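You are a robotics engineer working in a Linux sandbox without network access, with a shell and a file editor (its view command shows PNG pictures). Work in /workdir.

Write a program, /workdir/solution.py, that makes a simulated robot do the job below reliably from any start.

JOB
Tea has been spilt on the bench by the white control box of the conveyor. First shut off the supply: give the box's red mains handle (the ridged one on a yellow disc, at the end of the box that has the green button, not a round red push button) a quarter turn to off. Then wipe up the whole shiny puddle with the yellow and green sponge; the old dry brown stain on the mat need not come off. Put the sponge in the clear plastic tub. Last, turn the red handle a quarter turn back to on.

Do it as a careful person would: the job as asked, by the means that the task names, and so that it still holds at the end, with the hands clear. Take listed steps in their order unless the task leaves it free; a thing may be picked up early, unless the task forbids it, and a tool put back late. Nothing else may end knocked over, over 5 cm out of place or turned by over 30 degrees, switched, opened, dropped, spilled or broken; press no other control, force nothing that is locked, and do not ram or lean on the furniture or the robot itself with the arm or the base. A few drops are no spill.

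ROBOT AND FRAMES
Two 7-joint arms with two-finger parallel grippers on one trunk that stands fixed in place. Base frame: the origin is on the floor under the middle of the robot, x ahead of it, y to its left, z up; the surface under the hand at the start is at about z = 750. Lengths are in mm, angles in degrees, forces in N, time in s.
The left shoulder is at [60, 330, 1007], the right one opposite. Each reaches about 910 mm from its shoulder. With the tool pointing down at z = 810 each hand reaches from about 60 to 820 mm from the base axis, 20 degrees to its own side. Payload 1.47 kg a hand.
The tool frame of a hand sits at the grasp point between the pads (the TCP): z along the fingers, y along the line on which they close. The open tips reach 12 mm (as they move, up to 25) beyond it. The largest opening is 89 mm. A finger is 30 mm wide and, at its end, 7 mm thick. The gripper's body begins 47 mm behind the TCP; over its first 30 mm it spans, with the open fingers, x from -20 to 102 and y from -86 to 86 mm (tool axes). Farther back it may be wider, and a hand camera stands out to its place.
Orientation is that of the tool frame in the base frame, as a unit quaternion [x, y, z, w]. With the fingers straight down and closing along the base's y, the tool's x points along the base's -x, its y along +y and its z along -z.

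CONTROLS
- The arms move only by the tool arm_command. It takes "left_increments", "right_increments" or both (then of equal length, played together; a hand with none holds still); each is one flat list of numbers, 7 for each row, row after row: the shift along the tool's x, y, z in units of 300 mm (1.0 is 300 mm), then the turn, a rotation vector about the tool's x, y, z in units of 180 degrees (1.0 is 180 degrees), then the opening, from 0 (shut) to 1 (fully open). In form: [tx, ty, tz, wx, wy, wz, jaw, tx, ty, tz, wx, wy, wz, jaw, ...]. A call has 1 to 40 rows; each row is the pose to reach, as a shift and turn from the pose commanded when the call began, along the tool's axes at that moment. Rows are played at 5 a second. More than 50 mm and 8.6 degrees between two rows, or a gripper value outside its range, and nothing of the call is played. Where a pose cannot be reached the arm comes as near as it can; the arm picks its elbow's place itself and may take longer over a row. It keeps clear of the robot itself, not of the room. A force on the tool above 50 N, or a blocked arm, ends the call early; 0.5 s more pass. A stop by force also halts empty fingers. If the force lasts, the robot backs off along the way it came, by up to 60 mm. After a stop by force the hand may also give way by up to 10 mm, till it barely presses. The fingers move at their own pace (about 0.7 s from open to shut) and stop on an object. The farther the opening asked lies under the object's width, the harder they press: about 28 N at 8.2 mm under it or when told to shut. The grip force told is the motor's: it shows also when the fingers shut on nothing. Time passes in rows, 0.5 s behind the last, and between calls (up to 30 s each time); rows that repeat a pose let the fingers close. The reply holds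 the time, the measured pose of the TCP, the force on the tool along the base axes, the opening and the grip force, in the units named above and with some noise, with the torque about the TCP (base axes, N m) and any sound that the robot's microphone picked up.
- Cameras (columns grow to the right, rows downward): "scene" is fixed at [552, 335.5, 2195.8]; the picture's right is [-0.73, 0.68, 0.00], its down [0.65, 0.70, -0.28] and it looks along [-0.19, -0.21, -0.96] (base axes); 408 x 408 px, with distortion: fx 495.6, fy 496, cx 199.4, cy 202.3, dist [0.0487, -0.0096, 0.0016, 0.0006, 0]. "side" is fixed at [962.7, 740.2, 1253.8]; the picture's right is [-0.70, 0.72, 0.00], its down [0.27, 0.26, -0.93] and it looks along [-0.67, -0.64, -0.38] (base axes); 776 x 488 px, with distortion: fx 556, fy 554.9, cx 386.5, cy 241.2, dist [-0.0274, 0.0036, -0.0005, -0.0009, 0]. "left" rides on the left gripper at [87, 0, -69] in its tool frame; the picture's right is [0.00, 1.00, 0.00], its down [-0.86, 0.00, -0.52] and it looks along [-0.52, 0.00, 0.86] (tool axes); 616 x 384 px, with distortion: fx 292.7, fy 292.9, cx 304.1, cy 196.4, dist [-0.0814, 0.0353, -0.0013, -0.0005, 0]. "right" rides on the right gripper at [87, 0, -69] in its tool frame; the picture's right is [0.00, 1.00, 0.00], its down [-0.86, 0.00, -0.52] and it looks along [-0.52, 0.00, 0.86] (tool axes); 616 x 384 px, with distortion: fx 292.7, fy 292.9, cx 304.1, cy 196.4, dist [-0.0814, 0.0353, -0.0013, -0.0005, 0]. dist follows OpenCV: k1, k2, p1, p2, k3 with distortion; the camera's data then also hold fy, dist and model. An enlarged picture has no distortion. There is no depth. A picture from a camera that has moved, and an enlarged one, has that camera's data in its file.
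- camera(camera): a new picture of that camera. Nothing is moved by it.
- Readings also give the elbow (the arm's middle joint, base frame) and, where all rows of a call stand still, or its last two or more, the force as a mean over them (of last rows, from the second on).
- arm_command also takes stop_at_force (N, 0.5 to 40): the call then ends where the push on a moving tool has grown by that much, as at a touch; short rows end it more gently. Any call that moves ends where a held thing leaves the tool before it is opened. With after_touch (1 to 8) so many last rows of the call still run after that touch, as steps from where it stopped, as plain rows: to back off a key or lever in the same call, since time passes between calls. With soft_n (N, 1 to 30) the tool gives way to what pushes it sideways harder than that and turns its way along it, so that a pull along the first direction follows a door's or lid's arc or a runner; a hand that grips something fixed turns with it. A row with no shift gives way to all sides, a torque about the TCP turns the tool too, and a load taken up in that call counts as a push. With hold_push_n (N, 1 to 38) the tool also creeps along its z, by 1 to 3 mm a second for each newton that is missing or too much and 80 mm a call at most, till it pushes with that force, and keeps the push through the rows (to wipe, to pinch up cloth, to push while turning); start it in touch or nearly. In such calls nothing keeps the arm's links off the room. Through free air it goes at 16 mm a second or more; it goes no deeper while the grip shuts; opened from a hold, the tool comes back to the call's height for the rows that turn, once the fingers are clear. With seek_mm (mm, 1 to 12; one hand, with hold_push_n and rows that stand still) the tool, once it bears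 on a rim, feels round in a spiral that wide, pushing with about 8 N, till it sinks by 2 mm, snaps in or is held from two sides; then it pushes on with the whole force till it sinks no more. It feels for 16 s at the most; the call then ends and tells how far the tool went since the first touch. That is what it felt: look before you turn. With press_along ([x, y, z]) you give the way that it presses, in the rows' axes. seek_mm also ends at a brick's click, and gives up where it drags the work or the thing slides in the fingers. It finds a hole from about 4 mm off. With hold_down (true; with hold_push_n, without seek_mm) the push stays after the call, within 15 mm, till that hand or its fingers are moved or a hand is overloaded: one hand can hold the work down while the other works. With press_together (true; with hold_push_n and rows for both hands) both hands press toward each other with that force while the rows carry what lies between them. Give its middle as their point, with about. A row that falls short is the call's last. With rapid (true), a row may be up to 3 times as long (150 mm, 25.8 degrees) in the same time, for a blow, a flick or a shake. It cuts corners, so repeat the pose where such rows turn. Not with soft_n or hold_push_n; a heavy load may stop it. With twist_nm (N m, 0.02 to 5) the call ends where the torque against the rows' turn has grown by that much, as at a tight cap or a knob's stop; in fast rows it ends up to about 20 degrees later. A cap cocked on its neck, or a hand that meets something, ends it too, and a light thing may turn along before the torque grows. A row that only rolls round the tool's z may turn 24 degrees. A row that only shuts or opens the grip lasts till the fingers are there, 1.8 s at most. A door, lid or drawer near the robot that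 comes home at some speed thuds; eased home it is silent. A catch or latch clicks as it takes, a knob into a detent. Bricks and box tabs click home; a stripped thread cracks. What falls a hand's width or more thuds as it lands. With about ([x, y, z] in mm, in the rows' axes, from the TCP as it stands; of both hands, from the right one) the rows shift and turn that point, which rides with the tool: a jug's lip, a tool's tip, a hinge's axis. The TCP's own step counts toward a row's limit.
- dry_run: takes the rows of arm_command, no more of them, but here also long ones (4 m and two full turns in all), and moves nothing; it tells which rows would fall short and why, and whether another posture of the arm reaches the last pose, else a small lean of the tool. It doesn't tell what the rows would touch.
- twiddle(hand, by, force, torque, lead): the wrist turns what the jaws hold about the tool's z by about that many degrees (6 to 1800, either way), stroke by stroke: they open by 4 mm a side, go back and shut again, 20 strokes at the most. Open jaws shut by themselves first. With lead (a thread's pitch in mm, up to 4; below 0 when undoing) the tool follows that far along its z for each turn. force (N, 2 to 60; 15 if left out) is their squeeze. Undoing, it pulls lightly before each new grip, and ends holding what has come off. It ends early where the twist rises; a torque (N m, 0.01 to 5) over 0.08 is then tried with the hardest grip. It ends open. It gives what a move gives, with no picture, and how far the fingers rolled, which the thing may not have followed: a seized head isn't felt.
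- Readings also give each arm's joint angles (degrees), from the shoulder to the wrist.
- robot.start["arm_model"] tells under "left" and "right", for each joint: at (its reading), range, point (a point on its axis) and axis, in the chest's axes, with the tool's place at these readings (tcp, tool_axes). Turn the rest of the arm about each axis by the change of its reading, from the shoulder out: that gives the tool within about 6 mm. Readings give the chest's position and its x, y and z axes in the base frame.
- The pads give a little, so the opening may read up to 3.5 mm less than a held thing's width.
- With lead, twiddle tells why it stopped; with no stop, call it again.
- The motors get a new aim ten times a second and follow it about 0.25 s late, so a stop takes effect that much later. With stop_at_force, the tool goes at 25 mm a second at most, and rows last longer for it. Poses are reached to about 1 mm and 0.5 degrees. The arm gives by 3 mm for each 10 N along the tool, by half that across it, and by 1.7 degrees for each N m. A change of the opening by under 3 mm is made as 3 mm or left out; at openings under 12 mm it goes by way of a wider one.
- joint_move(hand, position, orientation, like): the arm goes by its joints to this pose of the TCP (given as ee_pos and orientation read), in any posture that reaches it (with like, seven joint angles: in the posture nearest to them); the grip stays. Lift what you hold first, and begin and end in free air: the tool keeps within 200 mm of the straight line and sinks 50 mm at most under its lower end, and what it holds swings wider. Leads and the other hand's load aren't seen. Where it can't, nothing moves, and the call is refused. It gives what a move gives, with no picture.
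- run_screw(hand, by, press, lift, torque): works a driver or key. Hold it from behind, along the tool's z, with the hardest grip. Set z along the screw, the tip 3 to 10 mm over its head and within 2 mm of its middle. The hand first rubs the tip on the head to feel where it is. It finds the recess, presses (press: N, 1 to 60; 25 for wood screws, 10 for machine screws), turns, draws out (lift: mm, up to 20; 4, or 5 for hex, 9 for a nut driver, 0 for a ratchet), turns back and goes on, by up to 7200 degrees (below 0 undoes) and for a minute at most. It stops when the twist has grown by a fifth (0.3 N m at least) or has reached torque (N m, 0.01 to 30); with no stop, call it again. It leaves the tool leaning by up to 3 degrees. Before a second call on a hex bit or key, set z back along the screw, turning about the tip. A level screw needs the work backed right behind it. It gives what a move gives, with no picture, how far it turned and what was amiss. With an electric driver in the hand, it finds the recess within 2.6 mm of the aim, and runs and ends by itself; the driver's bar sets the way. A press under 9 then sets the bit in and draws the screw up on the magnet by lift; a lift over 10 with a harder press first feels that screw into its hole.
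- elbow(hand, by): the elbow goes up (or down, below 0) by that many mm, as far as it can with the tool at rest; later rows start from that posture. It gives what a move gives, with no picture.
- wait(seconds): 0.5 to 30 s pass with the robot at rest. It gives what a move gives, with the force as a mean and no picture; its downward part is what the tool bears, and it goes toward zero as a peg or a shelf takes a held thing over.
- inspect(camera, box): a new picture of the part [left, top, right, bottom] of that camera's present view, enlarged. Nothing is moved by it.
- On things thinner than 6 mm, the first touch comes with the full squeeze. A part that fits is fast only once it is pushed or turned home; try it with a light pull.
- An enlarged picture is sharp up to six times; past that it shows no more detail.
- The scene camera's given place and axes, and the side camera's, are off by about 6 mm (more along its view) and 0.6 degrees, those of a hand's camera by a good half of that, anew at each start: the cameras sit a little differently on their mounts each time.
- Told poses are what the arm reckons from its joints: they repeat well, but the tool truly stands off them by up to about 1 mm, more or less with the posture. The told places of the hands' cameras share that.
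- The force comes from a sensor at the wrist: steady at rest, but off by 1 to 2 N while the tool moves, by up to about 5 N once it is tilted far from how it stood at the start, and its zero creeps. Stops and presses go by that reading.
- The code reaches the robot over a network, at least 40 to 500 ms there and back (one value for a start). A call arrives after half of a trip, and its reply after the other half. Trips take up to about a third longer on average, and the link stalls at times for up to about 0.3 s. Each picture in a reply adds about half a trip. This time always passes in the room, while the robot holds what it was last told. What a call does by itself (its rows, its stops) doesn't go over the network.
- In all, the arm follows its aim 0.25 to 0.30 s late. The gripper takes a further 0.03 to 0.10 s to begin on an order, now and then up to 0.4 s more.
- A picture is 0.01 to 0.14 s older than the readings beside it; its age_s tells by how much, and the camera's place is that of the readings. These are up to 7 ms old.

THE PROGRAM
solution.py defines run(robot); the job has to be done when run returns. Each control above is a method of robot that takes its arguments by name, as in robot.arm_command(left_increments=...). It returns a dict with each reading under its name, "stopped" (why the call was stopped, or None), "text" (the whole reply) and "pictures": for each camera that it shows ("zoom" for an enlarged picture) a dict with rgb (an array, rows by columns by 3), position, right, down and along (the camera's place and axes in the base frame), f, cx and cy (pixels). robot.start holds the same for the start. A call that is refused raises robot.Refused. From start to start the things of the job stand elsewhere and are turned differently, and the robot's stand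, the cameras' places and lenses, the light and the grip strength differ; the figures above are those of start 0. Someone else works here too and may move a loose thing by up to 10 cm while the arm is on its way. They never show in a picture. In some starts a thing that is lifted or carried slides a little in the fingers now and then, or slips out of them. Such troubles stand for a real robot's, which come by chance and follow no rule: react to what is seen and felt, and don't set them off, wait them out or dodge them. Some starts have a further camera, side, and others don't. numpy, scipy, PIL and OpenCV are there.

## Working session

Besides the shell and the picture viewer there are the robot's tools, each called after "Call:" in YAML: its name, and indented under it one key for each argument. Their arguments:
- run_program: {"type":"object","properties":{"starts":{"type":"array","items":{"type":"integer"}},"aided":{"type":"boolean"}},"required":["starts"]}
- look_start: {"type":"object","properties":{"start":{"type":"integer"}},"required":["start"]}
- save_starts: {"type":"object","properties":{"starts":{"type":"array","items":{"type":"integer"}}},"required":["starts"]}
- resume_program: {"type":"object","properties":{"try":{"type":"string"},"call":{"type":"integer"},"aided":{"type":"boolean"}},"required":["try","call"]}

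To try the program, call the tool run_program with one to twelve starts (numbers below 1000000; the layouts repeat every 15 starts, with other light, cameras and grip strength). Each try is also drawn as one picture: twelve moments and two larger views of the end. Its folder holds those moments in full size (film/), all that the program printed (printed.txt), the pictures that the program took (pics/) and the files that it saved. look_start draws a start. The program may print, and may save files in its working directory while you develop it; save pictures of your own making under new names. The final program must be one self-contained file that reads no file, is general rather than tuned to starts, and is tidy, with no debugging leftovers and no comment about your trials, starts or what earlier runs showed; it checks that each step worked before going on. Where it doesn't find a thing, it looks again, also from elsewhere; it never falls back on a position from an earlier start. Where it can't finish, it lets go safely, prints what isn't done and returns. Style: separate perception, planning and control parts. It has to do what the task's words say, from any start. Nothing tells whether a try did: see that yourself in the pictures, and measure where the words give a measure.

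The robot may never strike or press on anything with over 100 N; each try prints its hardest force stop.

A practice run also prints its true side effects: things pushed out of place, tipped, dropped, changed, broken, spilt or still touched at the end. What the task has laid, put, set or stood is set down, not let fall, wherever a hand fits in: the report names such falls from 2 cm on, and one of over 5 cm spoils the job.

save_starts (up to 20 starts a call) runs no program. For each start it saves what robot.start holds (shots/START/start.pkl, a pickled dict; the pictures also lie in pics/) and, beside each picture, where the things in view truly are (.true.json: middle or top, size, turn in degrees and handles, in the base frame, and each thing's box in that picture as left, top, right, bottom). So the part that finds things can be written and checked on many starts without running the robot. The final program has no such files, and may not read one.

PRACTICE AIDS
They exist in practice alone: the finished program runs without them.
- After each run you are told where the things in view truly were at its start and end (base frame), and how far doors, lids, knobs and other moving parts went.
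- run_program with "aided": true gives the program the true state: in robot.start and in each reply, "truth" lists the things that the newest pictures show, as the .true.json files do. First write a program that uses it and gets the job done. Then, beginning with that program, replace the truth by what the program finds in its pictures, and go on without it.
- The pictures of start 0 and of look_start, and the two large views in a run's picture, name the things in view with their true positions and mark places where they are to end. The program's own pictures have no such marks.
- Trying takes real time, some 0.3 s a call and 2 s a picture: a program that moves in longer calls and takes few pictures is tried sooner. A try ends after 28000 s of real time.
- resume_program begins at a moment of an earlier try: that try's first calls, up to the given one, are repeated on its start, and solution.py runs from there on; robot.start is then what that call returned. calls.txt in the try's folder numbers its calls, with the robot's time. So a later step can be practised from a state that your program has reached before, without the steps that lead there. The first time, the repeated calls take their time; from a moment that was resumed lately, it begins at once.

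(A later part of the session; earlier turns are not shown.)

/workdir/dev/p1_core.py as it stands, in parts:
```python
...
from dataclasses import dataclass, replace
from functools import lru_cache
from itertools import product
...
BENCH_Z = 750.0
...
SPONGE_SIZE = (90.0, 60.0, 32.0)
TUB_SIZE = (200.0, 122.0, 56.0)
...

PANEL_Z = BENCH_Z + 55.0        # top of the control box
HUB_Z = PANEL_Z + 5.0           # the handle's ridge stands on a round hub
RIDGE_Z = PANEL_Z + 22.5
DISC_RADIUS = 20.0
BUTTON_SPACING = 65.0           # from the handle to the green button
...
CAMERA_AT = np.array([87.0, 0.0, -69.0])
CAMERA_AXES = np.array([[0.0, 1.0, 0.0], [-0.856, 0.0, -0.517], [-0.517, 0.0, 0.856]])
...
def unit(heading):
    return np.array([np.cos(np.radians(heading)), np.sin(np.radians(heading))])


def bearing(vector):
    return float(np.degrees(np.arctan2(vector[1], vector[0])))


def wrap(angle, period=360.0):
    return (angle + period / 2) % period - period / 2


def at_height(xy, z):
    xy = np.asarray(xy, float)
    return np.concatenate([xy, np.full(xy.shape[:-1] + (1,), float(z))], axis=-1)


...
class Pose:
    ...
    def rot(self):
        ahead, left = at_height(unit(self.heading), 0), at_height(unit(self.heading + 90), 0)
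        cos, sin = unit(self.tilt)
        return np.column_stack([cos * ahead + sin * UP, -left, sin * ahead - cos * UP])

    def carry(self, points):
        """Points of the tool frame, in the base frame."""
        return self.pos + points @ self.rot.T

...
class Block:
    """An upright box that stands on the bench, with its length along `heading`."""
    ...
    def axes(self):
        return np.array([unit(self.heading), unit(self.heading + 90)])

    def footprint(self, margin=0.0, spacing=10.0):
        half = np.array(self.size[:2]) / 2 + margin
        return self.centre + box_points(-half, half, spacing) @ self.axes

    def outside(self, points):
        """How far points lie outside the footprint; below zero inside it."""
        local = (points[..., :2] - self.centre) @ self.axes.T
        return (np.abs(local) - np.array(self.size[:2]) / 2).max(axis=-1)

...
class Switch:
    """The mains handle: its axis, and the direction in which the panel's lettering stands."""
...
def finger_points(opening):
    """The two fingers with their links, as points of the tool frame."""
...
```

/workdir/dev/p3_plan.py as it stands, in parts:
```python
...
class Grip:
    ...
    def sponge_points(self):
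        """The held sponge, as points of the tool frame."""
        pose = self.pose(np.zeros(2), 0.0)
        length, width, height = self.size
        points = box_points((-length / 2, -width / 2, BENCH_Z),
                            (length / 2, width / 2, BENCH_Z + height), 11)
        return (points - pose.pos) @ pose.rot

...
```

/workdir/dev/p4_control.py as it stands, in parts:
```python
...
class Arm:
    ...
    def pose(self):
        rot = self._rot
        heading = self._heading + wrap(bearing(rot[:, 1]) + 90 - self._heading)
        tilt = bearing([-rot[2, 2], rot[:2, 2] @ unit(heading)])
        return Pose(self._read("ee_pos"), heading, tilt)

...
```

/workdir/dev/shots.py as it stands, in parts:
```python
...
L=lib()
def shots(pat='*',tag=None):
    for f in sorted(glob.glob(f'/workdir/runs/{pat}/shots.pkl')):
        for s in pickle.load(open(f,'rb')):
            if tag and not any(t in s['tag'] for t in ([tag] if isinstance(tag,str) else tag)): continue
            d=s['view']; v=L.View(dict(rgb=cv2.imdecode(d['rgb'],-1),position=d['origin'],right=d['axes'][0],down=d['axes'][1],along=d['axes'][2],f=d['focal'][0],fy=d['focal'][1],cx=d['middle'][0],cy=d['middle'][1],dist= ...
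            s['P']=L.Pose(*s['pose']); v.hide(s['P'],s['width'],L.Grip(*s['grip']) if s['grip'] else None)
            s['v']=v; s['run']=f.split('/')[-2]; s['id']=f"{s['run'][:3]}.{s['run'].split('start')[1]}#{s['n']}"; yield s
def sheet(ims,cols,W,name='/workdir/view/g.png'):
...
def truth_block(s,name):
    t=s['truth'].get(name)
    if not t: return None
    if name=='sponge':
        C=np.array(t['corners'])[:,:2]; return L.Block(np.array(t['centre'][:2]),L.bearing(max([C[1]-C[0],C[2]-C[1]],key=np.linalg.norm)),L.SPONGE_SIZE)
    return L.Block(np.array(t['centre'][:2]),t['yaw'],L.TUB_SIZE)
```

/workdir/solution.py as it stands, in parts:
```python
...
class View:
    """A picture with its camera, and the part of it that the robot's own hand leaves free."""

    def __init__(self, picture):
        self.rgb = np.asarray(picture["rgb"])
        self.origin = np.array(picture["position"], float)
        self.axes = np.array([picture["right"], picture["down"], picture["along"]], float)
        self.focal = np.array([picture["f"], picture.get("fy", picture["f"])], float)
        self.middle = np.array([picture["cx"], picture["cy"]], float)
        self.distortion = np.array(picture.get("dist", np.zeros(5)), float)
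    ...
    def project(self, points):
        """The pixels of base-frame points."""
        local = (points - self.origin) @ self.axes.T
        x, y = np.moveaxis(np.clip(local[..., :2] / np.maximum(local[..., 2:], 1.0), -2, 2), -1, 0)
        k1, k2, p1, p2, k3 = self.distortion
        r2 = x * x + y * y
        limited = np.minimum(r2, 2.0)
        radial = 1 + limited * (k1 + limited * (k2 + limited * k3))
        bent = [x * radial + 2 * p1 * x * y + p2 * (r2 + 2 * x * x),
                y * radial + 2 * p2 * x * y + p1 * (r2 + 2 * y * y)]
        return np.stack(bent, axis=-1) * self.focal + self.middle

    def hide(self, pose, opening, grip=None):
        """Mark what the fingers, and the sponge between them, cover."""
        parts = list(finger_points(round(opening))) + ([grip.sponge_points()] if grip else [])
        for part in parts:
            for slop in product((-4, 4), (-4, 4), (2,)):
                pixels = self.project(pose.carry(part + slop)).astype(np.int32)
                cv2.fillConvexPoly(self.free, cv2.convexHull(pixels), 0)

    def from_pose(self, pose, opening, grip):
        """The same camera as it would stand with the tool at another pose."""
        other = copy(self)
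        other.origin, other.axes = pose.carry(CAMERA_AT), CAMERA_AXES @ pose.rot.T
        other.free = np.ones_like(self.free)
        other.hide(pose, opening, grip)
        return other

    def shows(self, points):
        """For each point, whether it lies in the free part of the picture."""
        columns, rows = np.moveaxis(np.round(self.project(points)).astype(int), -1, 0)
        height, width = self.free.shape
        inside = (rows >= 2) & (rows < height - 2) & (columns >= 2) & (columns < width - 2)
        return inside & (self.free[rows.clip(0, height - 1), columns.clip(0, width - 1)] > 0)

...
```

View /workdir/view/g.png

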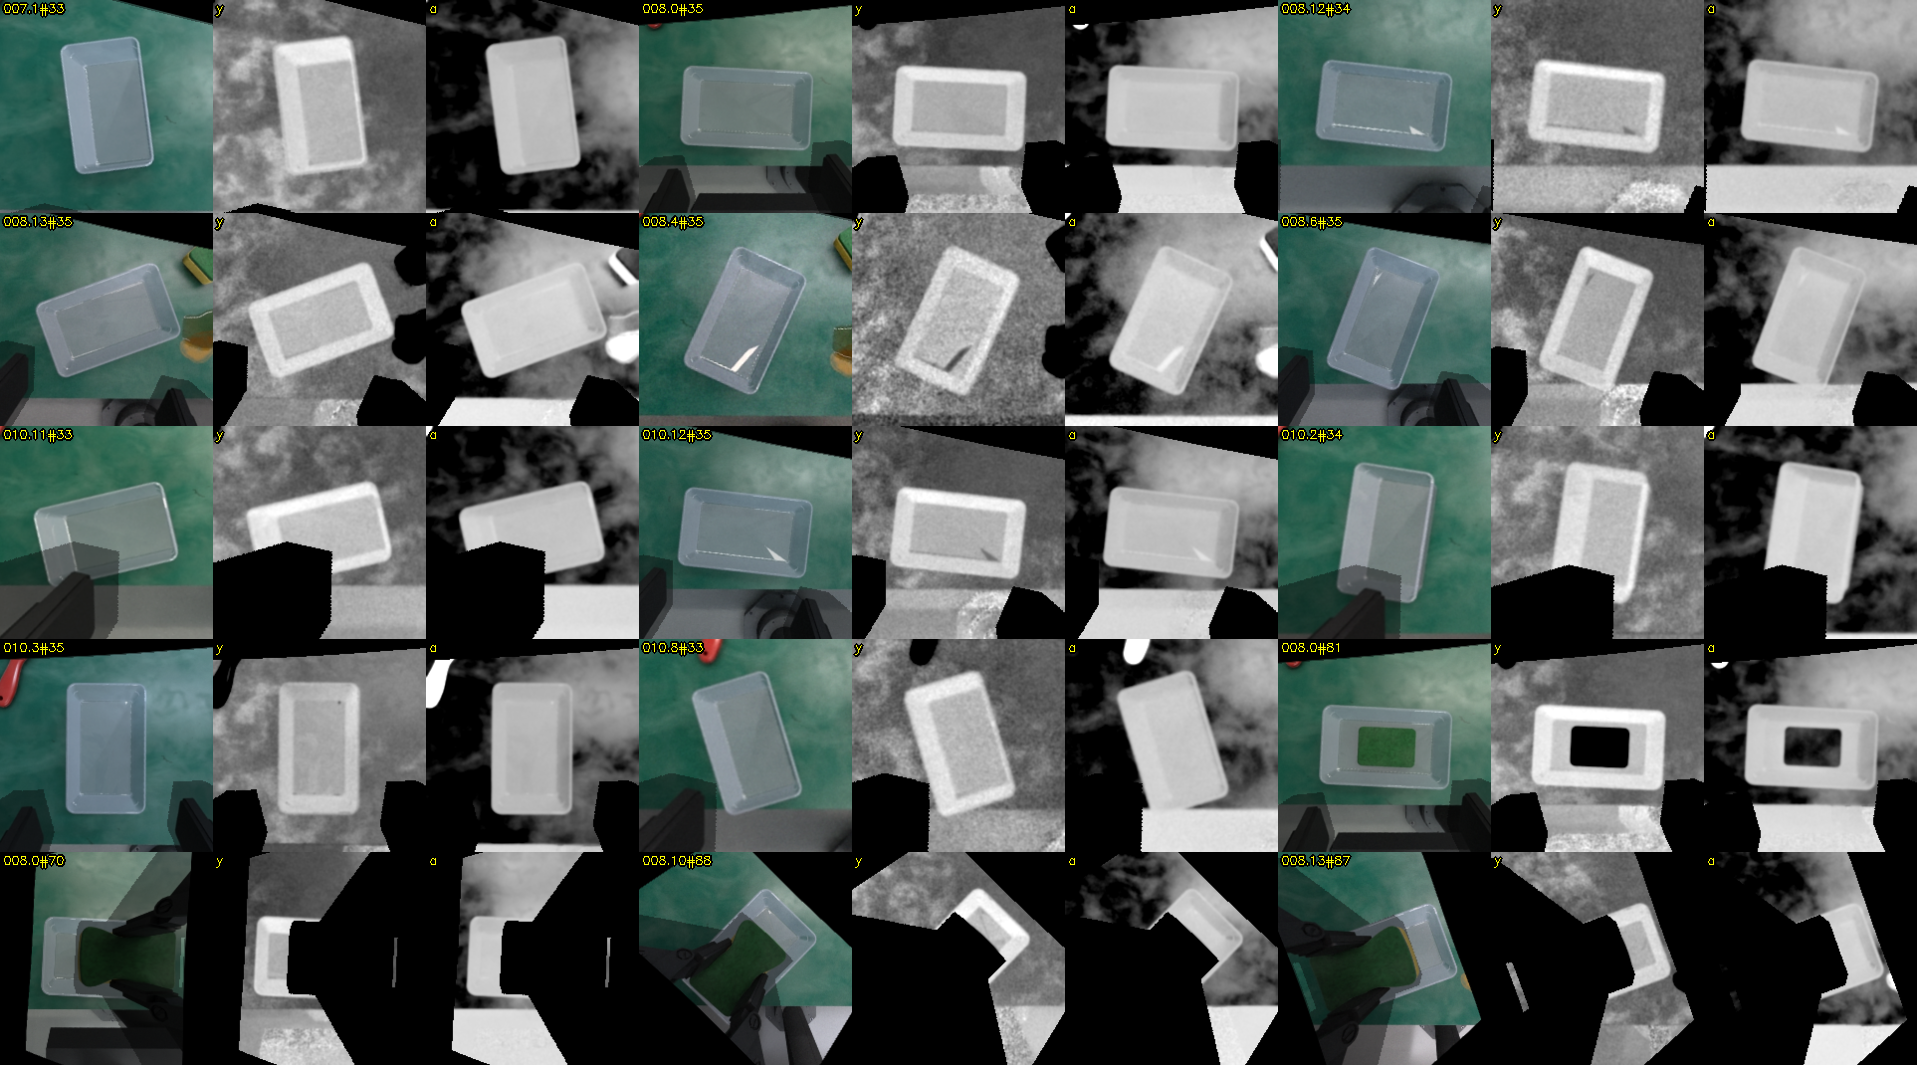

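```bash
cd /workdir/dev; python - <<'E'
p='p1_core.py'; s=open(p).read()
s=s.replace('from functools import lru_cache','from functools import cached_property, lru_cache')
s=s.replace('''    def outside(self, points):''','''    def corners(self, margin=0.0):
        outline = self.footprint(margin, spacing=1000.0)
        return np.vstack([at_height(outline, BENCH_Z), at_height(outline, self.top + margin)])

    def outside(self, points):''')
s=s.replace("PANEL_Z = BENCH_Z + 55.0        # top of the control box\n","PANEL_Z = BENCH_Z + 55.0        # top of the control box\nBUTTON_Z = PANEL_Z + 12.0\n")
open(p,'w').write(s)
E
cat > p2a_view.py <<'E'
# ======================================================================================
# Perception
# ======================================================================================

class View:
    """A picture with its camera, and the part of it that the robot's own hand leaves free."""

    def __init__(self, picture):
        self.rgb = np.asarray(picture["rgb"])
        self.origin = np.array(picture["position"], float)
        self.axes = np.array([picture["right"], picture["down"], picture["along"]], float)
        self.focal = np.array([picture["f"], picture.get("fy", picture["f"])], float)
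        self.middle = np.array([picture["cx"], picture["cy"]], float)
        self.distortion = np.array(picture.get("dist", np.zeros(5)), float)
        self.free = np.ones(self.rgb.shape[:2], np.uint8)

    def project(self, points):
        """The pixels of base-frame points."""
        local = (points - self.origin) @ self.axes.T
        x, y = np.moveaxis(np.clip(local[..., :2] / np.maximum(local[..., 2:], 1.0), -2, 2), -1, 0)
        k1, k2, p1, p2, k3 = self.distortion
        r2 = x * x + y * y
        limited = np.minimum(r2, 2.0)
        radial = 1 + limited * (k1 + limited * (k2 + limited * k3))
        bent = [x * radial + 2 * p1 * x * y + p2 * (r2 + 2 * x * x),
                y * radial + 2 * p2 * x * y + p1 * (r2 + 2 * y * y)]
        return np.stack(bent, axis=-1) * self.focal + self.middle

    def hide(self, pose, opening, grip=None):
        """Mark what the fingers, and the sponge between them, cover."""
        parts = list(finger_points(round(opening))) + ([grip.sponge_points()] if grip else [])
        for part in parts:
            for slop in product((-4, 4), (-4, 4), (2,)):
                pixels = self.project(pose.carry(part + slop)).astype(np.int32)
                cv2.fillConvexPoly(self.free, cv2.convexHull(pixels), 0)

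    def from_pose(self, pose, opening, grip):
        """The same camera as it would stand with the tool at another pose."""
        other = copy(self)
        other.origin, other.axes = pose.carry(CAMERA_AT), CAMERA_AXES @ pose.rot.T
        other.free = np.ones_like(self.free)
        other.hide(pose, opening, grip)
        return other

    def _pick(self, image, points):
        columns, rows = np.moveaxis(np.round(self.project(points)).astype(int), -1, 0)
        height, width = image.shape
        inside = (rows >= 2) & (rows < height - 2) & (columns >= 2) & (columns < width - 2)
        return inside & (image[rows.clip(0, height - 1), columns.clip(0, width - 1)] > 0)

    def shows(self, points):
        """For each point, whether it lies in the free part of the picture."""
        return self._pick(self.free, points)

    def shows_mat(self, points):
        return self._pick(self.mat, points)

    def box_round(self, point, zoom):
        size = np.array(self.free.shape[::-1])
        corner = np.clip(self.project(point) - size / zoom / 2, 0, size - size / zoom)
        return [int(n) for n in (*corner, *(corner + size / zoom))]

    @cached_property
    def tints(self):
        """Each pixel's redness, yellowness and lightness, as log ratios.

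        Yellowness and lightness are counted from the green mat's, which takes out the
        camera's cast and exposure; the mat's sheen leaves the yellowness as it is.
        """
        logs = np.log(cv2.GaussianBlur(self.rgb.astype(np.float32), (0, 0), 0.8) + 4)
        red, light = logs[..., 0] - logs[..., 1], logs[..., 1]
        yellow = 0.14 * red + light - logs[..., 2]
        mat = (red < -0.25) & (np.abs(yellow - 0.05) < 0.16) & (self.free > 0)
        if mat.mean() < 0.02:
            mat = self.free > 0
        return np.dstack([red, yellow - np.median(yellow[mat]), light - np.median(light[mat])])

    @cached_property
    def mat(self):
        red, yellow, light = np.moveaxis(cv2.GaussianBlur(self.tints, (0, 0), 1.5), -1, 0)
        return (red < -0.12) & (np.abs(yellow) < 0.06) & (light > -0.6) & (self.free > 0)


class TopView:
    """A view redrawn from straight above on a square grid, true to scale at one height."""

    def __init__(self, view, z, step, centre=None, half=None):
        if centre is None:
            distance = (z - view.origin[2]) / min(view.axes[2, 2], -0.3)
            centre, half = (view.origin + distance * view.axes[2])[:2], max(1.2 * distance, 200)
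        ticks = np.arange(-half, half, step)
        self.view, self.z, self.step = view, z, step
        self.xy = centre + np.stack(np.meshgrid(ticks, ticks, indexing="ij"), axis=-1)
        points = at_height(self.xy, z)
        self.seen = view.shows(points)
        tints = cv2.remap(view.tints, view.project(points).astype(np.float32), None,
                          cv2.INTER_LINEAR)
        self.red, self.yellow, self.light = np.moveaxis(tints * self.seen[..., None], -1, 0)

    def grown(self, mask, by):
        """A mask made wider by so many mm, or narrower below zero."""
        size = 2 * round(abs(by) / self.step) + 1
        disc = cv2.getStructuringElement(cv2.MORPH_ELLIPSE, (size, size))
        return (cv2.dilate if by > 0 else cv2.erode)(mask.astype(np.uint8), disc) > 0

    def patches(self, mask, smallest, largest=np.inf):
        """The connected parts of a mask whose area lies in this range, the largest first."""
        labels, _ = ndimage.label(mask)
        areas = np.bincount(labels.ravel()) * self.step ** 2
        return [labels == n for n in np.argsort(-areas) if n and smallest <= areas[n] <= largest]

    def lifted(self, xy, z):
        """Where what is drawn at `xy` really is, if it lies at height `z`."""
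        origin = self.view.origin
        return origin[:2] + (xy - origin[:2]) * (origin[2] - z) / (origin[2] - self.z)

    def hull(self, xy):
        """The mask of the convex hull of some points."""
        cells = np.round((xy - self.xy[0, 0]) / self.step).astype(np.int32)[:, ::-1]
        blank = np.zeros(self.seen.shape, np.uint8)
        return cv2.fillConvexPoly(blank, cv2.convexHull(cells), 1) > 0

    def covered_by(self, block, margin):
        """The mask of what a block hides."""
        corners, origin = block.corners(margin), self.view.origin
        stretch = (origin[2] - self.z) / np.maximum(origin[2] - corners[:, 2:], 20.0)
        return self.hull(origin[:2] + (corners[:, :2] - origin[:2]) * stretch)


E
cat > p2b_find.py <<'E'
def ramp(values, start, end):
    return np.clip((values - start) / (end - start), 0, 1)


def match_rectangle(top, evidence, known, size):
    """The block whose top is best filled with the evidence and has least of it around.

    With it come the shares of its outline that is known, of its inside that is filled,
    and of its surround that is filled too.
    """
    signed = ((2 * evidence - 1) * known).astype(np.float32)

    def edge(block, xy, width):
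        depth = -block.outside(xy) / width
        return depth * np.exp(-depth ** 2 / 2)

    span = int((np.hypot(*size[:2]) / 2 + 12) / top.step)
    offsets = np.stack(np.mgrid[-span:span + 1, -span:span + 1], axis=-1) * top.step
    best, block = -np.inf, None
    for heading in range(0, 180, 6):
        shape = Block(np.zeros(2), heading, size)
        rim, inside = edge(shape, offsets, 5.0), shape.outside(offsets) < 0
        kernel = rim / np.abs(rim).sum() + inside / inside.sum()
        scores = cv2.filter2D(signed, -1, kernel, borderType=cv2.BORDER_CONSTANT)
        cell = np.unravel_index(scores.argmax(), scores.shape)
        if scores[cell] > best:
            best, block = scores[cell], replace(shape, centre=top.xy[cell])

    near = np.abs(block.outside(top.xy)) < 20
    xy, values = top.xy[near], signed[near]
    guess = np.append(block.centre, block.heading)
    fit = optimize.minimize(lambda p: -values @ edge(Block(p[:2], p[2], size), xy, 2.5), guess,
                            method="Nelder-Mead",
                            options={"initial_simplex": guess + 3 * np.eye(4, 3), "xatol": 0.1})
    block = Block(fit.x[:2], fit.x[2], size)
    outside = block.outside(top.xy)
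    outline = known[np.abs(outside) < 3].sum() * top.step ** 2 / (12 * (size[0] + size[1]))
    inside, around = known & (outside < -3), known & (outside > 3) & (outside < 12)
    return (block, outline, evidence[inside].sum() / max(inside.sum(), 1),
            evidence[around].sum() / max(around.sum(), 1))


# ---- the mains handle ------------------------------------------------------------------

def yellow_discs(top):
    """The centres of the handle-sized yellow discs that have something red on them."""
    coloured = ndimage.binary_fill_holes((top.yellow > 0.35) | (top.red > 0.45))
    for patch in top.patches(coloured, 800, 2200):
        red = top.red[patch] > 0.45
        if not 0.2 < red.mean() < 0.85 or top.yellow[patch][~red].mean() < 0.4:
            continue
        rim = top.xy[patch & ~ndimage.binary_erosion(patch)]
        fit = optimize.least_squares(lambda p: np.linalg.norm(rim - p[:2], axis=1) - p[2],
                                     [*rim.mean(axis=0), DISC_RADIUS], loss="cauchy")
        if abs(fit.x[2] - DISC_RADIUS) < 4:
            yield fit.x[:2]


def find_switch(view):
    """The red handle on a yellow disc that has the green button beside it."""
    top = TopView(view, PANEL_Z, 1.0)
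    green = (top.red < -0.3) & (top.yellow > 0.15) & (top.light > 0.1)
    buttons = [top.lifted(top.xy[patch].mean(axis=0), BUTTON_Z)
               for patch in top.patches(green, 200, 900)]
    for centre, button in product(yellow_discs(top), buttons):
        if abs(np.linalg.norm(button - centre) - BUTTON_SPACING) < 9:
            return Switch(centre, bearing(button - centre) + 90)
    return None


def disc_centre(view, switch):
    return next(yellow_discs(TopView(view, PANEL_Z, 0.25, switch.centre, 45)), None)


def read_pointer(view, switch):
    """The direction of the white stripe on the handle's ridge."""
    centre = disc_centre(view, switch)
    if centre is None:
        return None
    top = TopView(view, RIDGE_Z, 0.2, centre, 30)
    handle = top.patches(top.red > 0.45, 200)
    if not handle:
        return None
    blue = np.where(top.hull(top.xy[handle[0]]), top.light + 0.14 * top.red - top.yellow, -9)
    dark, bright = np.percentile(blue[blue > -9], [50, 99])
    stripes = top.patches(blue > 0.3 * dark + 0.7 * bright, 8, 60)
    if not stripes:
        return None
    stripe = top.xy[stripes[0]]
    rough = bearing(stripe.mean(axis=0) - centre)
    turn = wrap(bearing(np.linalg.eigh(np.cov(stripe.T))[1][:, 1]) - rough, 180)
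    return rough + turn if abs(turn) < 20 else None


# ---- the sponge and the tub ------------------------------------------------------------

def scourer_green(top):
    return ramp(top.yellow, 0.1, 0.2) * ramp(0.7 * top.light - top.red, 0.25, 0.42)


def foam_yellow(top):
    return ramp(top.yellow, 0.2, 0.35) * ramp(top.red, -0.3, -0.15) * ramp(top.red, 0.45, 0.3)


def find_sponge(view, report=None):
    """The sponge, lying with its green or its yellow side up."""
    for colour in (scourer_green, foam_yellow):
        top = TopView(view, BENCH_Z + SPONGE_SIZE[2], 1.5)
        sponge, outline, inside, around = match_rectangle(top, colour(top), top.seen, SPONGE_SIZE)
        if report is not None: report.append((sponge, outline, inside, around))
        if outline > 0.4 and inside > 0.85 and around < 0.35:
            return sponge
    return None


def find_tub(view, report=None):
    """The tub, whose clear plastic makes the mat look grey and a little blue."""
    top = TopView(view, BENCH_Z + TUB_SIZE[2], 2.0)
    deep_blue = top.grown(top.yellow < -0.35, 6)
    evidence = (ramp(-top.yellow, 0.02, 0.1) * ramp(top.red, -0.45, -0.3)
                * ramp(top.light, -0.5, -0.25) * ramp(top.light, 0.9, 0.7) * ~deep_blue)
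    known = top.seen & ~top.grown(top.yellow > 0.15, 2)
    tub, outline, inside, around = match_rectangle(top, evidence, known, TUB_SIZE)
    if report is not None: report.append((tub, outline, inside, around))
    return tub if outline > 0.25 and inside > 0.6 and inside - around > 0.45 else None


E
cat > t_find.py <<'E'
from shots import *
import time,sys
what=sys.argv[1]; pat=sys.argv[2] if len(sys.argv)>2 else '*'
np.set_printoptions(precision=1,suppress=True,linewidth=170)
if what=='switch':
    E=[];miss=0;t0=time.time();n=0
    for s in shots(pat,tag=['view_of']):
        T=np.array(s['truth']['belt mains switch']['centre'][:2]); v=s['v']
        vis=v.shows(L.at_height(np.array([T+d for d in ((22,0),(-22,0),(0,22),(0,-77))]),810)).all()
        r=L.find_switch(v); n+=1
        if r is None:
            if vis: print('miss',s['id'],s['tag'][-40:])
        else:
            e=[*(r.centre-T),L.wrap(r.upright)]; 
            if 'locate_handle' in s['tag']: E.append(e)
            if np.abs(e).max()>9: print('bad',s['id'],np.array(e))
    E=np.array(E); print('survey',E[0::2].mean(0),E[0::2].std(0),abs(E[0::2]).max(0),'close',E[1::2].mean(0),E[1::2].std(0),abs(E[1::2]).max(0),(time.time()-t0)/n)
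if what=='handle':
    E=[];prev=None;C=[]
    for s in shots(pat,tag='handle_view'):
        T=np.array(s['truth']['belt mains switch']['centre'][:2]); sw=L.Switch(T+[2,-2],0)
        if 'pointer' in s['tag']:
            p=L.read_pointer(s['v'],sw)
            if p is None: print('miss',s['id']); continue
            E.append(L.wrap(p-(45-s['truth']['belt mains switch']['now'])))
        else:
            c=L.disc_centre(s['v'],sw)
            if c is None: print('miss disc',s['id']); prev=None; continue
            h=s['P'].heading; row=(np.column_stack([np.eye(2),L.unit(h),L.unit(h+90)]),c)
            if prev and prev[0]==s['run']:
                x=np.linalg.solve(np.vstack([prev[1][0],row[0]]),np.concatenate([prev[1][1],c])); C.append([*(x[:2]-T),*x[2:]]); prev=None
            else: prev=(s['run'],row)
    print('pointer',np.array(E)); print(np.array(C))
if what in('sponge','tub'):
    name={'sponge':'sponge','tub':'clear plastic tub'}[what]; f=getattr(L,'find_'+what); rows=[]; t0=time.time(); n=0
    for s in shots(pat,tag=['view_of','grasp'] if what=='sponge' else ['view_of','hover','loaded']):
        T=truth_block(s,name); v=s['v']
        if T is None: continue
        vis=v.shows(L.at_height(T.footprint(0,5),T.top)).mean(); rep=[]; r=f(v,rep); n+=1
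        for k,(b,o,i,a) in enumerate(rep):
            d=np.linalg.norm(b.centre-T.centre); rows.append((s['id'],s['tag'].split('>look')[0][-34:],k,vis,d,L.wrap(b.heading-T.heading,180),o,i,a,r is b,*(b.centre-T.centre)))
    pickle.dump(rows,open(f'/tmp/{what}.pkl','wb')); print((time.time()-t0)/n)
    good=np.array([r[2:] for r in rows if r[4]<10 and r[3]>0.8],float); bad=[r for r in rows if r[4]>=10]
    np.set_printoptions(precision=2)
    print('full views',len(good),'d',np.percentile(good[:,2],[50,95,100]),'ang',np.percentile(abs(good[:,3]),[50,95,100]),'outl',good[:,4].min(),'in',np.percentile(good[:,5],[0,5,50]),'around',np.percentile(good[:,6],[50,95,100]))
    fmt=lambda r:'%s %s k%d vis %.2f d %.1f ang %.1f outl %.2f in %.2f ar %.2f acc %s'%r[:10]
    for r in rows:
        if (r[9] and (r[4]>8 or abs(r[5])>3)) or (r[2]==0 and not r[9] and r[3]>0.4): print(fmt(r))
    print('strongest rejected wrong fits'); 
    for r in sorted([r for r in bad if not r[9] and r[6]>0.25],key=lambda r:r[8]-r[7])[:6]: print('  ',fmt(r))
E
python t_find.py switch; python t_find.py handle
```

```text
survey [1.  0.3 0.2] [2.5 3.2 0.6] [5.2 7.1 1.7] close [ 1.1 -0.1  0. ] [1.9 2.7 0.2] [4.6 6.7 0.7] 0.15483158269374492
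pointer [ 0.  -0.4 -0.1  0.3  0.3 -0.   0.1  0.   0.  -0.3  0.2  0.2 -0.5 -0.1 -0.1 -0.1  0.1  0.3  0.   0.2 -0.  -0.3 -0.1 -0.2  0.1  0.8  0.6  0.2 -0.1  0.   0.   0.1 -0.5
 -0.4 -0.4 -0.4  0.4  0.3  0.   0.3  0.  -0.3 -0.3  0.1 -0.1 -0.2  0.   0.4  0.4 -0.1  0.   0.1  0.1  0.   0.1  0.1  0.1  0.5  0.9  0.9  0.8  0.6]
[[-1.2  0.2  2.6 -0.7]
 [-1.2  0.2 -0.1  0.5]
 [-1.  -2.7  2.6  2.2]
 [-0.7 -1.4  0.2  4.1]
 [ 0.7  1.7  1.2 -0.5]
 [-1.4 -0.4 -2.2 -4.1]
 [-1.  -1.2  2.4 -0.4]
 [-1.6  1.2  3.1 -0. ]
 [ 0.2  1.3  1.7  0.9]
 [ 0.   0.9  1.6 -2.7]
 [-0.6 -1.5  0.2  4.2]
 [-2.3  1.4  0.8 -0.7]
 [-1.5 -0.9  2.8  0.3]
 [-0.9  0.5  0.1 -1.8]
 [-1.9 -1.1  3.4 -4. ]
 [ 2.3  0.1  1.9  1.7]
 [ 0.4 -1.8  2.9 -5.5]]
```

```bash
cd /workdir/dev; (python t_find.py sponge > /tmp/a.txt &  python t_find.py tub > /tmp/b.txt; wait); cat /tmp/a.txt /tmp/b.txt
```

```text
0.6264958722250802
full views 133 d [2.78 5.4  8.66] ang [0.37 1.05 1.98] outl 0.72875 in [0.74 0.89 1.  ] around [0.   0.02 0.07]
007.1#35 wipe_up>locate_tub>locate>view_of k0 vis 0.95 d 8.3 ang -0.7 outl 0.75 in 1.00 ar 0.01 acc True
008.13#61 e_up>with_sponge>take_sponge>grasp k0 vis 1.00 d 23.5 ang -89.4 outl 0.82 in 0.75 ar 0.03 acc False
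008.14#5 mains>locate_handle>locate>view_of k0 vis 0.65 d 11.1 ang 0.1 outl 0.62 in 1.00 ar 0.00 acc True
010.11#7 mains>locate_handle>locate>view_of k1 vis 0.00 d 36.7 ang 0.4 outl 0.46 in 0.99 ar 0.00 acc True
010.11#45 e_up>with_sponge>take_sponge>grasp k0 vis 1.00 d 18.8 ang 89.2 outl 0.81 in 0.85 ar 0.07 acc False
010.16#7 mains>locate_handle>locate>view_of k0 vis 0.23 d 23.1 ang 88.5 outl 0.41 in 1.00 ar 0.06 acc True
010.3#7 mains>locate_handle>locate>view_of k0 vis 0.44 d 6.7 ang -0.6 outl 0.40 in 1.00 ar 0.11 acc False
010.3#35 wipe_up>locate_tub>locate>view_of k0 vis 0.66 d 8.3 ang 1.1 outl 0.66 in 1.00 ar 0.00 acc True
010.5#33 wipe_up>locate_tub>locate>view_of k0 vis 0.98 d 8.7 ang 0.2 outl 0.98 in 1.00 ar 0.00 acc True
010.5#35 wipe_up>locate_tub>locate>view_of k0 vis 0.74 d 10.0 ang 0.9 outl 0.71 in 1.00 ar 0.00 acc True
010.8#46 e_up>with_sponge>take_sponge>grasp k0 vis 1.00 d 3.7 ang 0.2 outl 1.00 in 0.74 ar 0.00 acc False
010.9#5 mains>locate_handle>locate>view_of k0 vis 1.00 d 13.5 ang 1.1 outl 1.00 in 1.00 ar 0.00 acc True
010.9#7 mains>locate_handle>locate>view_of k0 vis 0.16 d 19.0 ang 0.4 outl 0.48 in 1.00 ar 0.01 acc True
010.9#45 e_up>with_sponge>take_sponge>grasp k0 vis 1.00 d 3.3 ang -0.6 outl 1.00 in 0.84 ar 0.00 acc False
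010.9#60 e_up>with_sponge>take_sponge>grasp k0 vis 1.00 d 3.2 ang -0.2 outl 1.00 in 0.78 ar 0.00 acc False
strongest rejected wrong fits
   008.10#35 wipe_up>locate_tub>locate>view_of k0 vis 0.23 d 23.4 ang -89.4 outl 0.36 in 1.00 ar 0.00 acc False
   008.14#7 mains>locate_handle>locate>view_of k0 vis 0.17 d 17.5 ang -0.4 outl 0.34 in 1.00 ar 0.00 acc False
   007.1#7 mains>locate_handle>locate>view_of k0 vis 0.30 d 18.4 ang 89.1 outl 0.40 in 1.00 ar 0.03 acc False
   008.13#61 e_up>with_sponge>take_sponge>grasp k1 vis 1.00 d 81.5 ang 16.4 outl 0.25 in 0.82 ar 0.01 acc False
   010.11#45 e_up>with_sponge>take_sponge>grasp k0 vis 1.00 d 18.8 ang 89.2 outl 0.81 in 0.85 ar 0.07 acc False
   008.6#35 wipe_up>locate_tub>locate>view_of k1 vis 0.00 d 221.8 ang 51.7 outl 0.60 in 0.75 ar 0.01 acc False
0.3099285185337067
full views 62 d [2.41 4.16 9.72] ang [0.36 1.   1.83] outl 0.5942028985507246 in [0.62 0.72 0.93] around [0.01 0.11 0.11]
007.1#39 ponge>locate_sponge>locate>view_of k0 vis 0.62 d 21.1 ang 0.1 outl 0.63 in 0.92 ar 0.18 acc True
008.0#5 mains>locate_handle>locate>view_of k0 vis 0.00 d 604.4 ang 3.7 outl 0.30 in 0.85 ar 0.00 acc True
008.0#33 wipe_up>locate_tub>locate>view_of k0 vis 0.71 d 13.3 ang 0.3 outl 0.49 in 0.98 ar 0.05 acc True
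008.0#39 ponge>locate_sponge>locate>view_of k0 vis 0.00 d 46.7 ang 0.1 outl 0.33 in 0.66 ar 0.00 acc True
008.10#5 mains>locate_handle>locate>view_of k0 vis 0.60 d 15.0 ang -0.2 outl 0.62 in 0.93 ar 0.19 acc True
008.10#7 mains>locate_handle>locate>view_of k0 vis 0.00 d 540.4 ang -46.3 outl 0.36 in 0.86 ar 0.02 acc True
008.10#39 ipe_up>locate_spill>locate>view_of k0 vis 0.18 d 429.8 ang -46.1 outl 0.67 in 0.78 ar 0.30 acc True
008.12#5 mains>locate_handle>locate>view_of k0 vis 0.55 d 26.7 ang -0.2 outl 0.61 in 0.93 ar 0.00 acc True
008.12#7 mains>locate_handle>locate>view_of k0 vis 0.00 d 506.7 ang 6.0 outl 0.38 in 0.87 ar 0.03 acc True
008.12#38 ipe_up>locate_spill>locate>view_of k0 vis 0.16 d 396.7 ang 5.8 outl 0.60 in 0.82 ar 0.30 acc True
008.13#5 mains>locate_handle>locate>view_of k0 vis 0.69 d 18.8 ang -0.1 outl 0.68 in 0.89 ar 0.00 acc True
008.13#7 mains>locate_handle>locate>view_of k0 vis 0.08 d 80.4 ang -89.1 outl 0.26 in 0.88 ar 0.00 acc True
008.13#39 ponge>locate_sponge>locate>view_of k0 vis 0.27 d 12.7 ang -0.3 outl 0.34 in 0.91 ar 0.00 acc True
008.14#5 mains>locate_handle>locate>view_of k0 vis 0.75 d 33.2 ang 0.0 outl 0.79 in 0.94 ar 0.31 acc True
008.14#7 mains>locate_handle>locate>view_of k0 vis 0.00 d 535.1 ang -58.4 outl 0.37 in 0.82 ar 0.01 acc True
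008.14#39 ponge>locate_sponge>locate>view_of k0 vis 0.24 d 68.6 ang -90.0 outl 0.32 in 0.88 ar 0.00 acc True
008.14#50 ponge>locate_sponge>locate>view_of k0 vis 0.23 d 69.5 ang 89.2 outl 0.32 in 0.87 ar 0.00 acc True
008.14#80 pe_up>with_sponge>wipe>loaded_view k0 vis 0.00 d 346.1 ang -56.4 outl 0.26 in 0.85 ar 0.02 acc True
008.4#41 ponge>locate_sponge>locate>view_of k0 vis 0.12 d 60.0 ang 89.2 outl 0.34 in 0.65 ar 0.00 acc True
008.6#5 mains>locate_handle>locate>view_of k0 vis 0.41 d 33.8 ang 0.2 outl 0.58 in 0.92 ar 0.13 acc True
008.6#7 mains>locate_handle>locate>view_of k0 vis 0.00 d 568.3 ang -68.7 outl 0.37 in 0.79 ar 0.03 acc True
008.6#37 ipe_up>locate_spill>locate>view_of k0 vis 0.12 d 459.9 ang -68.8 outl 0.65 in 0.79 ar 0.29 acc True
008.6#57 ponge>locate_sponge>locate>view_of k0 vis 0.18 d 66.2 ang -89.3 outl 0.29 in 0.87 ar 0.00 acc True
008.7#5 mains>locate_handle>locate>view_of k0 vis 0.70 d 15.7 ang 0.4 outl 0.69 in 0.92 ar 0.25 acc True
008.7#39 ponge>locate_sponge>locate>view_of k0 vis 0.07 d 83.3 ang 52.6 outl 0.28 in 0.80 ar 0.02 acc True
010.11#7 mains>locate_handle>locate>view_of k0 vis 0.00 d 673.1 ang -13.6 outl 0.39 in 0.90 ar 0.02 acc True
010.11#37 ipe_up>locate_spill>locate>view_of k0 vis 0.00 d 572.7 ang -13.0 outl 0.50 in 0.83 ar 0.23 acc True
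010.11#39 ponge>locate_sponge>locate>view_of k0 vis 0.15 d 213.7 ang -12.7 outl 0.40 in 0.71 ar 0.01 acc True
010.12#5 mains>locate_handle>locate>view_of k0 vis 0.55 d 26.7 ang 0.0 outl 0.61 in 0.93 ar 0.00 acc True
010.12#7 mains>locate_handle>locate>view_of k0 vis 0.00 d 507.4 ang 6.0 outl 0.38 in 0.87 ar 0.03 acc True
010.12#37 ipe_up>locate_spill>locate>view_of k0 vis 0.16 d 394.6 ang 5.7 outl 0.65 in 0.81 ar 0.34 acc True
010.16#39 ponge>locate_sponge>locate>view_of k0 vis 0.60 d 19.0 ang 0.2 outl 0.54 in 0.88 ar 0.19 acc True
010.2#40 ponge>locate_sponge>locate>view_of k0 vis 0.31 d 21.5 ang -2.1 outl 0.27 in 0.94 ar 0.00 acc True
010.5#5 mains>locate_handle>locate>view_of k0 vis 0.50 d 35.6 ang 0.3 outl 0.50 in 0.87 ar 0.00 acc True
010.5#37 ipe_up>locate_spill>locate>view_of k0 vis 0.44 d 38.7 ang -87.8 outl 0.35 in 0.89 ar 0.00 acc True
010.5#56 ponge>locate_sponge>locate>view_of k0 vis 0.16 d 7.8 ang 4.8 outl 0.37 in 0.93 ar 0.04 acc True
010.8#7 mains>locate_handle>locate>view_of k0 vis 0.00 d 616.3 ang 72.6 outl 0.37 in 0.83 ar 0.01 acc True
010.8#38 ipe_up>locate_spill>locate>view_of k0 vis 0.01 d 502.2 ang 73.0 outl 0.61 in 0.76 ar 0.30 acc True
010.9#7 mains>locate_handle>locate>view_of k0 vis 0.00 d 616.7 ang -10.7 outl 0.37 in 0.81 ar 0.02 acc True
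010.9#39 ponge>locate_sponge>locate>view_of k0 vis 0.85 d 9.7 ang 1.8 outl 0.59 in 0.92 ar 0.00 acc True
010.9#54 ponge>locate_sponge>locate>view_of k0 vis 0.49 d 20.5 ang 1.2 outl 0.34 in 0.90 ar 0.00 acc True
010.9#84 pe_up>with_sponge>wipe>loaded_view k0 vis 0.11 d 32.3 ang 4.6 outl 0.26 in 0.95 ar 0.00 acc True
strongest rejected wrong fits
   010.3#39 ponge>locate_sponge>locate>view_of k0 vis 0.19 d 67.8 ang 67.4 outl 0.36 in 0.59 ar 0.00 acc False
   010.9#5 mains>locate_handle>locate>view_of k0 vis 0.15 d 661.6 ang -21.4 outl 0.65 in 0.91 ar 0.46 acc False
   010.9#37 ipe_up>locate_spill>locate>view_of k0 vis 0.20 d 504.3 ang -10.3 outl 0.60 in 0.71 ar 0.26 acc False
   008.14#37 ipe_up>locate_spill>locate>view_of k0 vis 0.24 d 425.3 ang -58.1 outl 0.66 in 0.68 ar 0.27 acc False
   007.1#37 ipe_up>locate_spill>locate>view_of k0 vis 0.01 d 536.3 ang 81.8 outl 0.66 in 0.63 ar 0.24 acc False
   010.16#37 ipe_up>locate_spill>locate>view_of k0 vis 0.00 d 538.3 ang 82.1 outl 0.66 in 0.60 ar 0.26 acc False
```

```bash
cd /workdir/dev; cat > v_tub.py <<'E'
from shots import *
import sys
ids=sys.argv[2:]; what=sys.argv[1]; ims=[]
orig=L.match_rectangle; keep=[]
def spy(top,e,k,size): r=orig(top,e,k,size); keep.append((top,e,k,r)); return r
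L.match_rectangle=spy
for s in shots():
    if s['id'] in ids:
        keep.clear(); getattr(L,'find_'+what)(s['v']); top,e,k,r=keep[0]; im=s['v'].rgb.copy(); b=r[0]
        C=b.footprint(0,1000)[[0,1,3,2]]; cv2.polylines(im,[s['v'].project(L.at_height(C,b.top)).astype(np.int32)],True,(255,0,255),1)
        ev=np.where(k,e*255,60)[::-1,::-1]; ys,xs=np.nonzero(top.seen[::-1,::-1]); ev=ev[ys.min():ys.max(),xs.min():xs.max()]
        ims+=[(im,s['id']+' %.2f %.2f %.2f'%r[1:]),(cv2.resize(ev.astype(np.uint8),(616,384)),'')]
sheet(ims,4,400)
E
python v_tub.py tub 008.0#5 008.10#39 008.12#7 010.11#39 010.9#5 008.14#80
```

```text
(no output)
```

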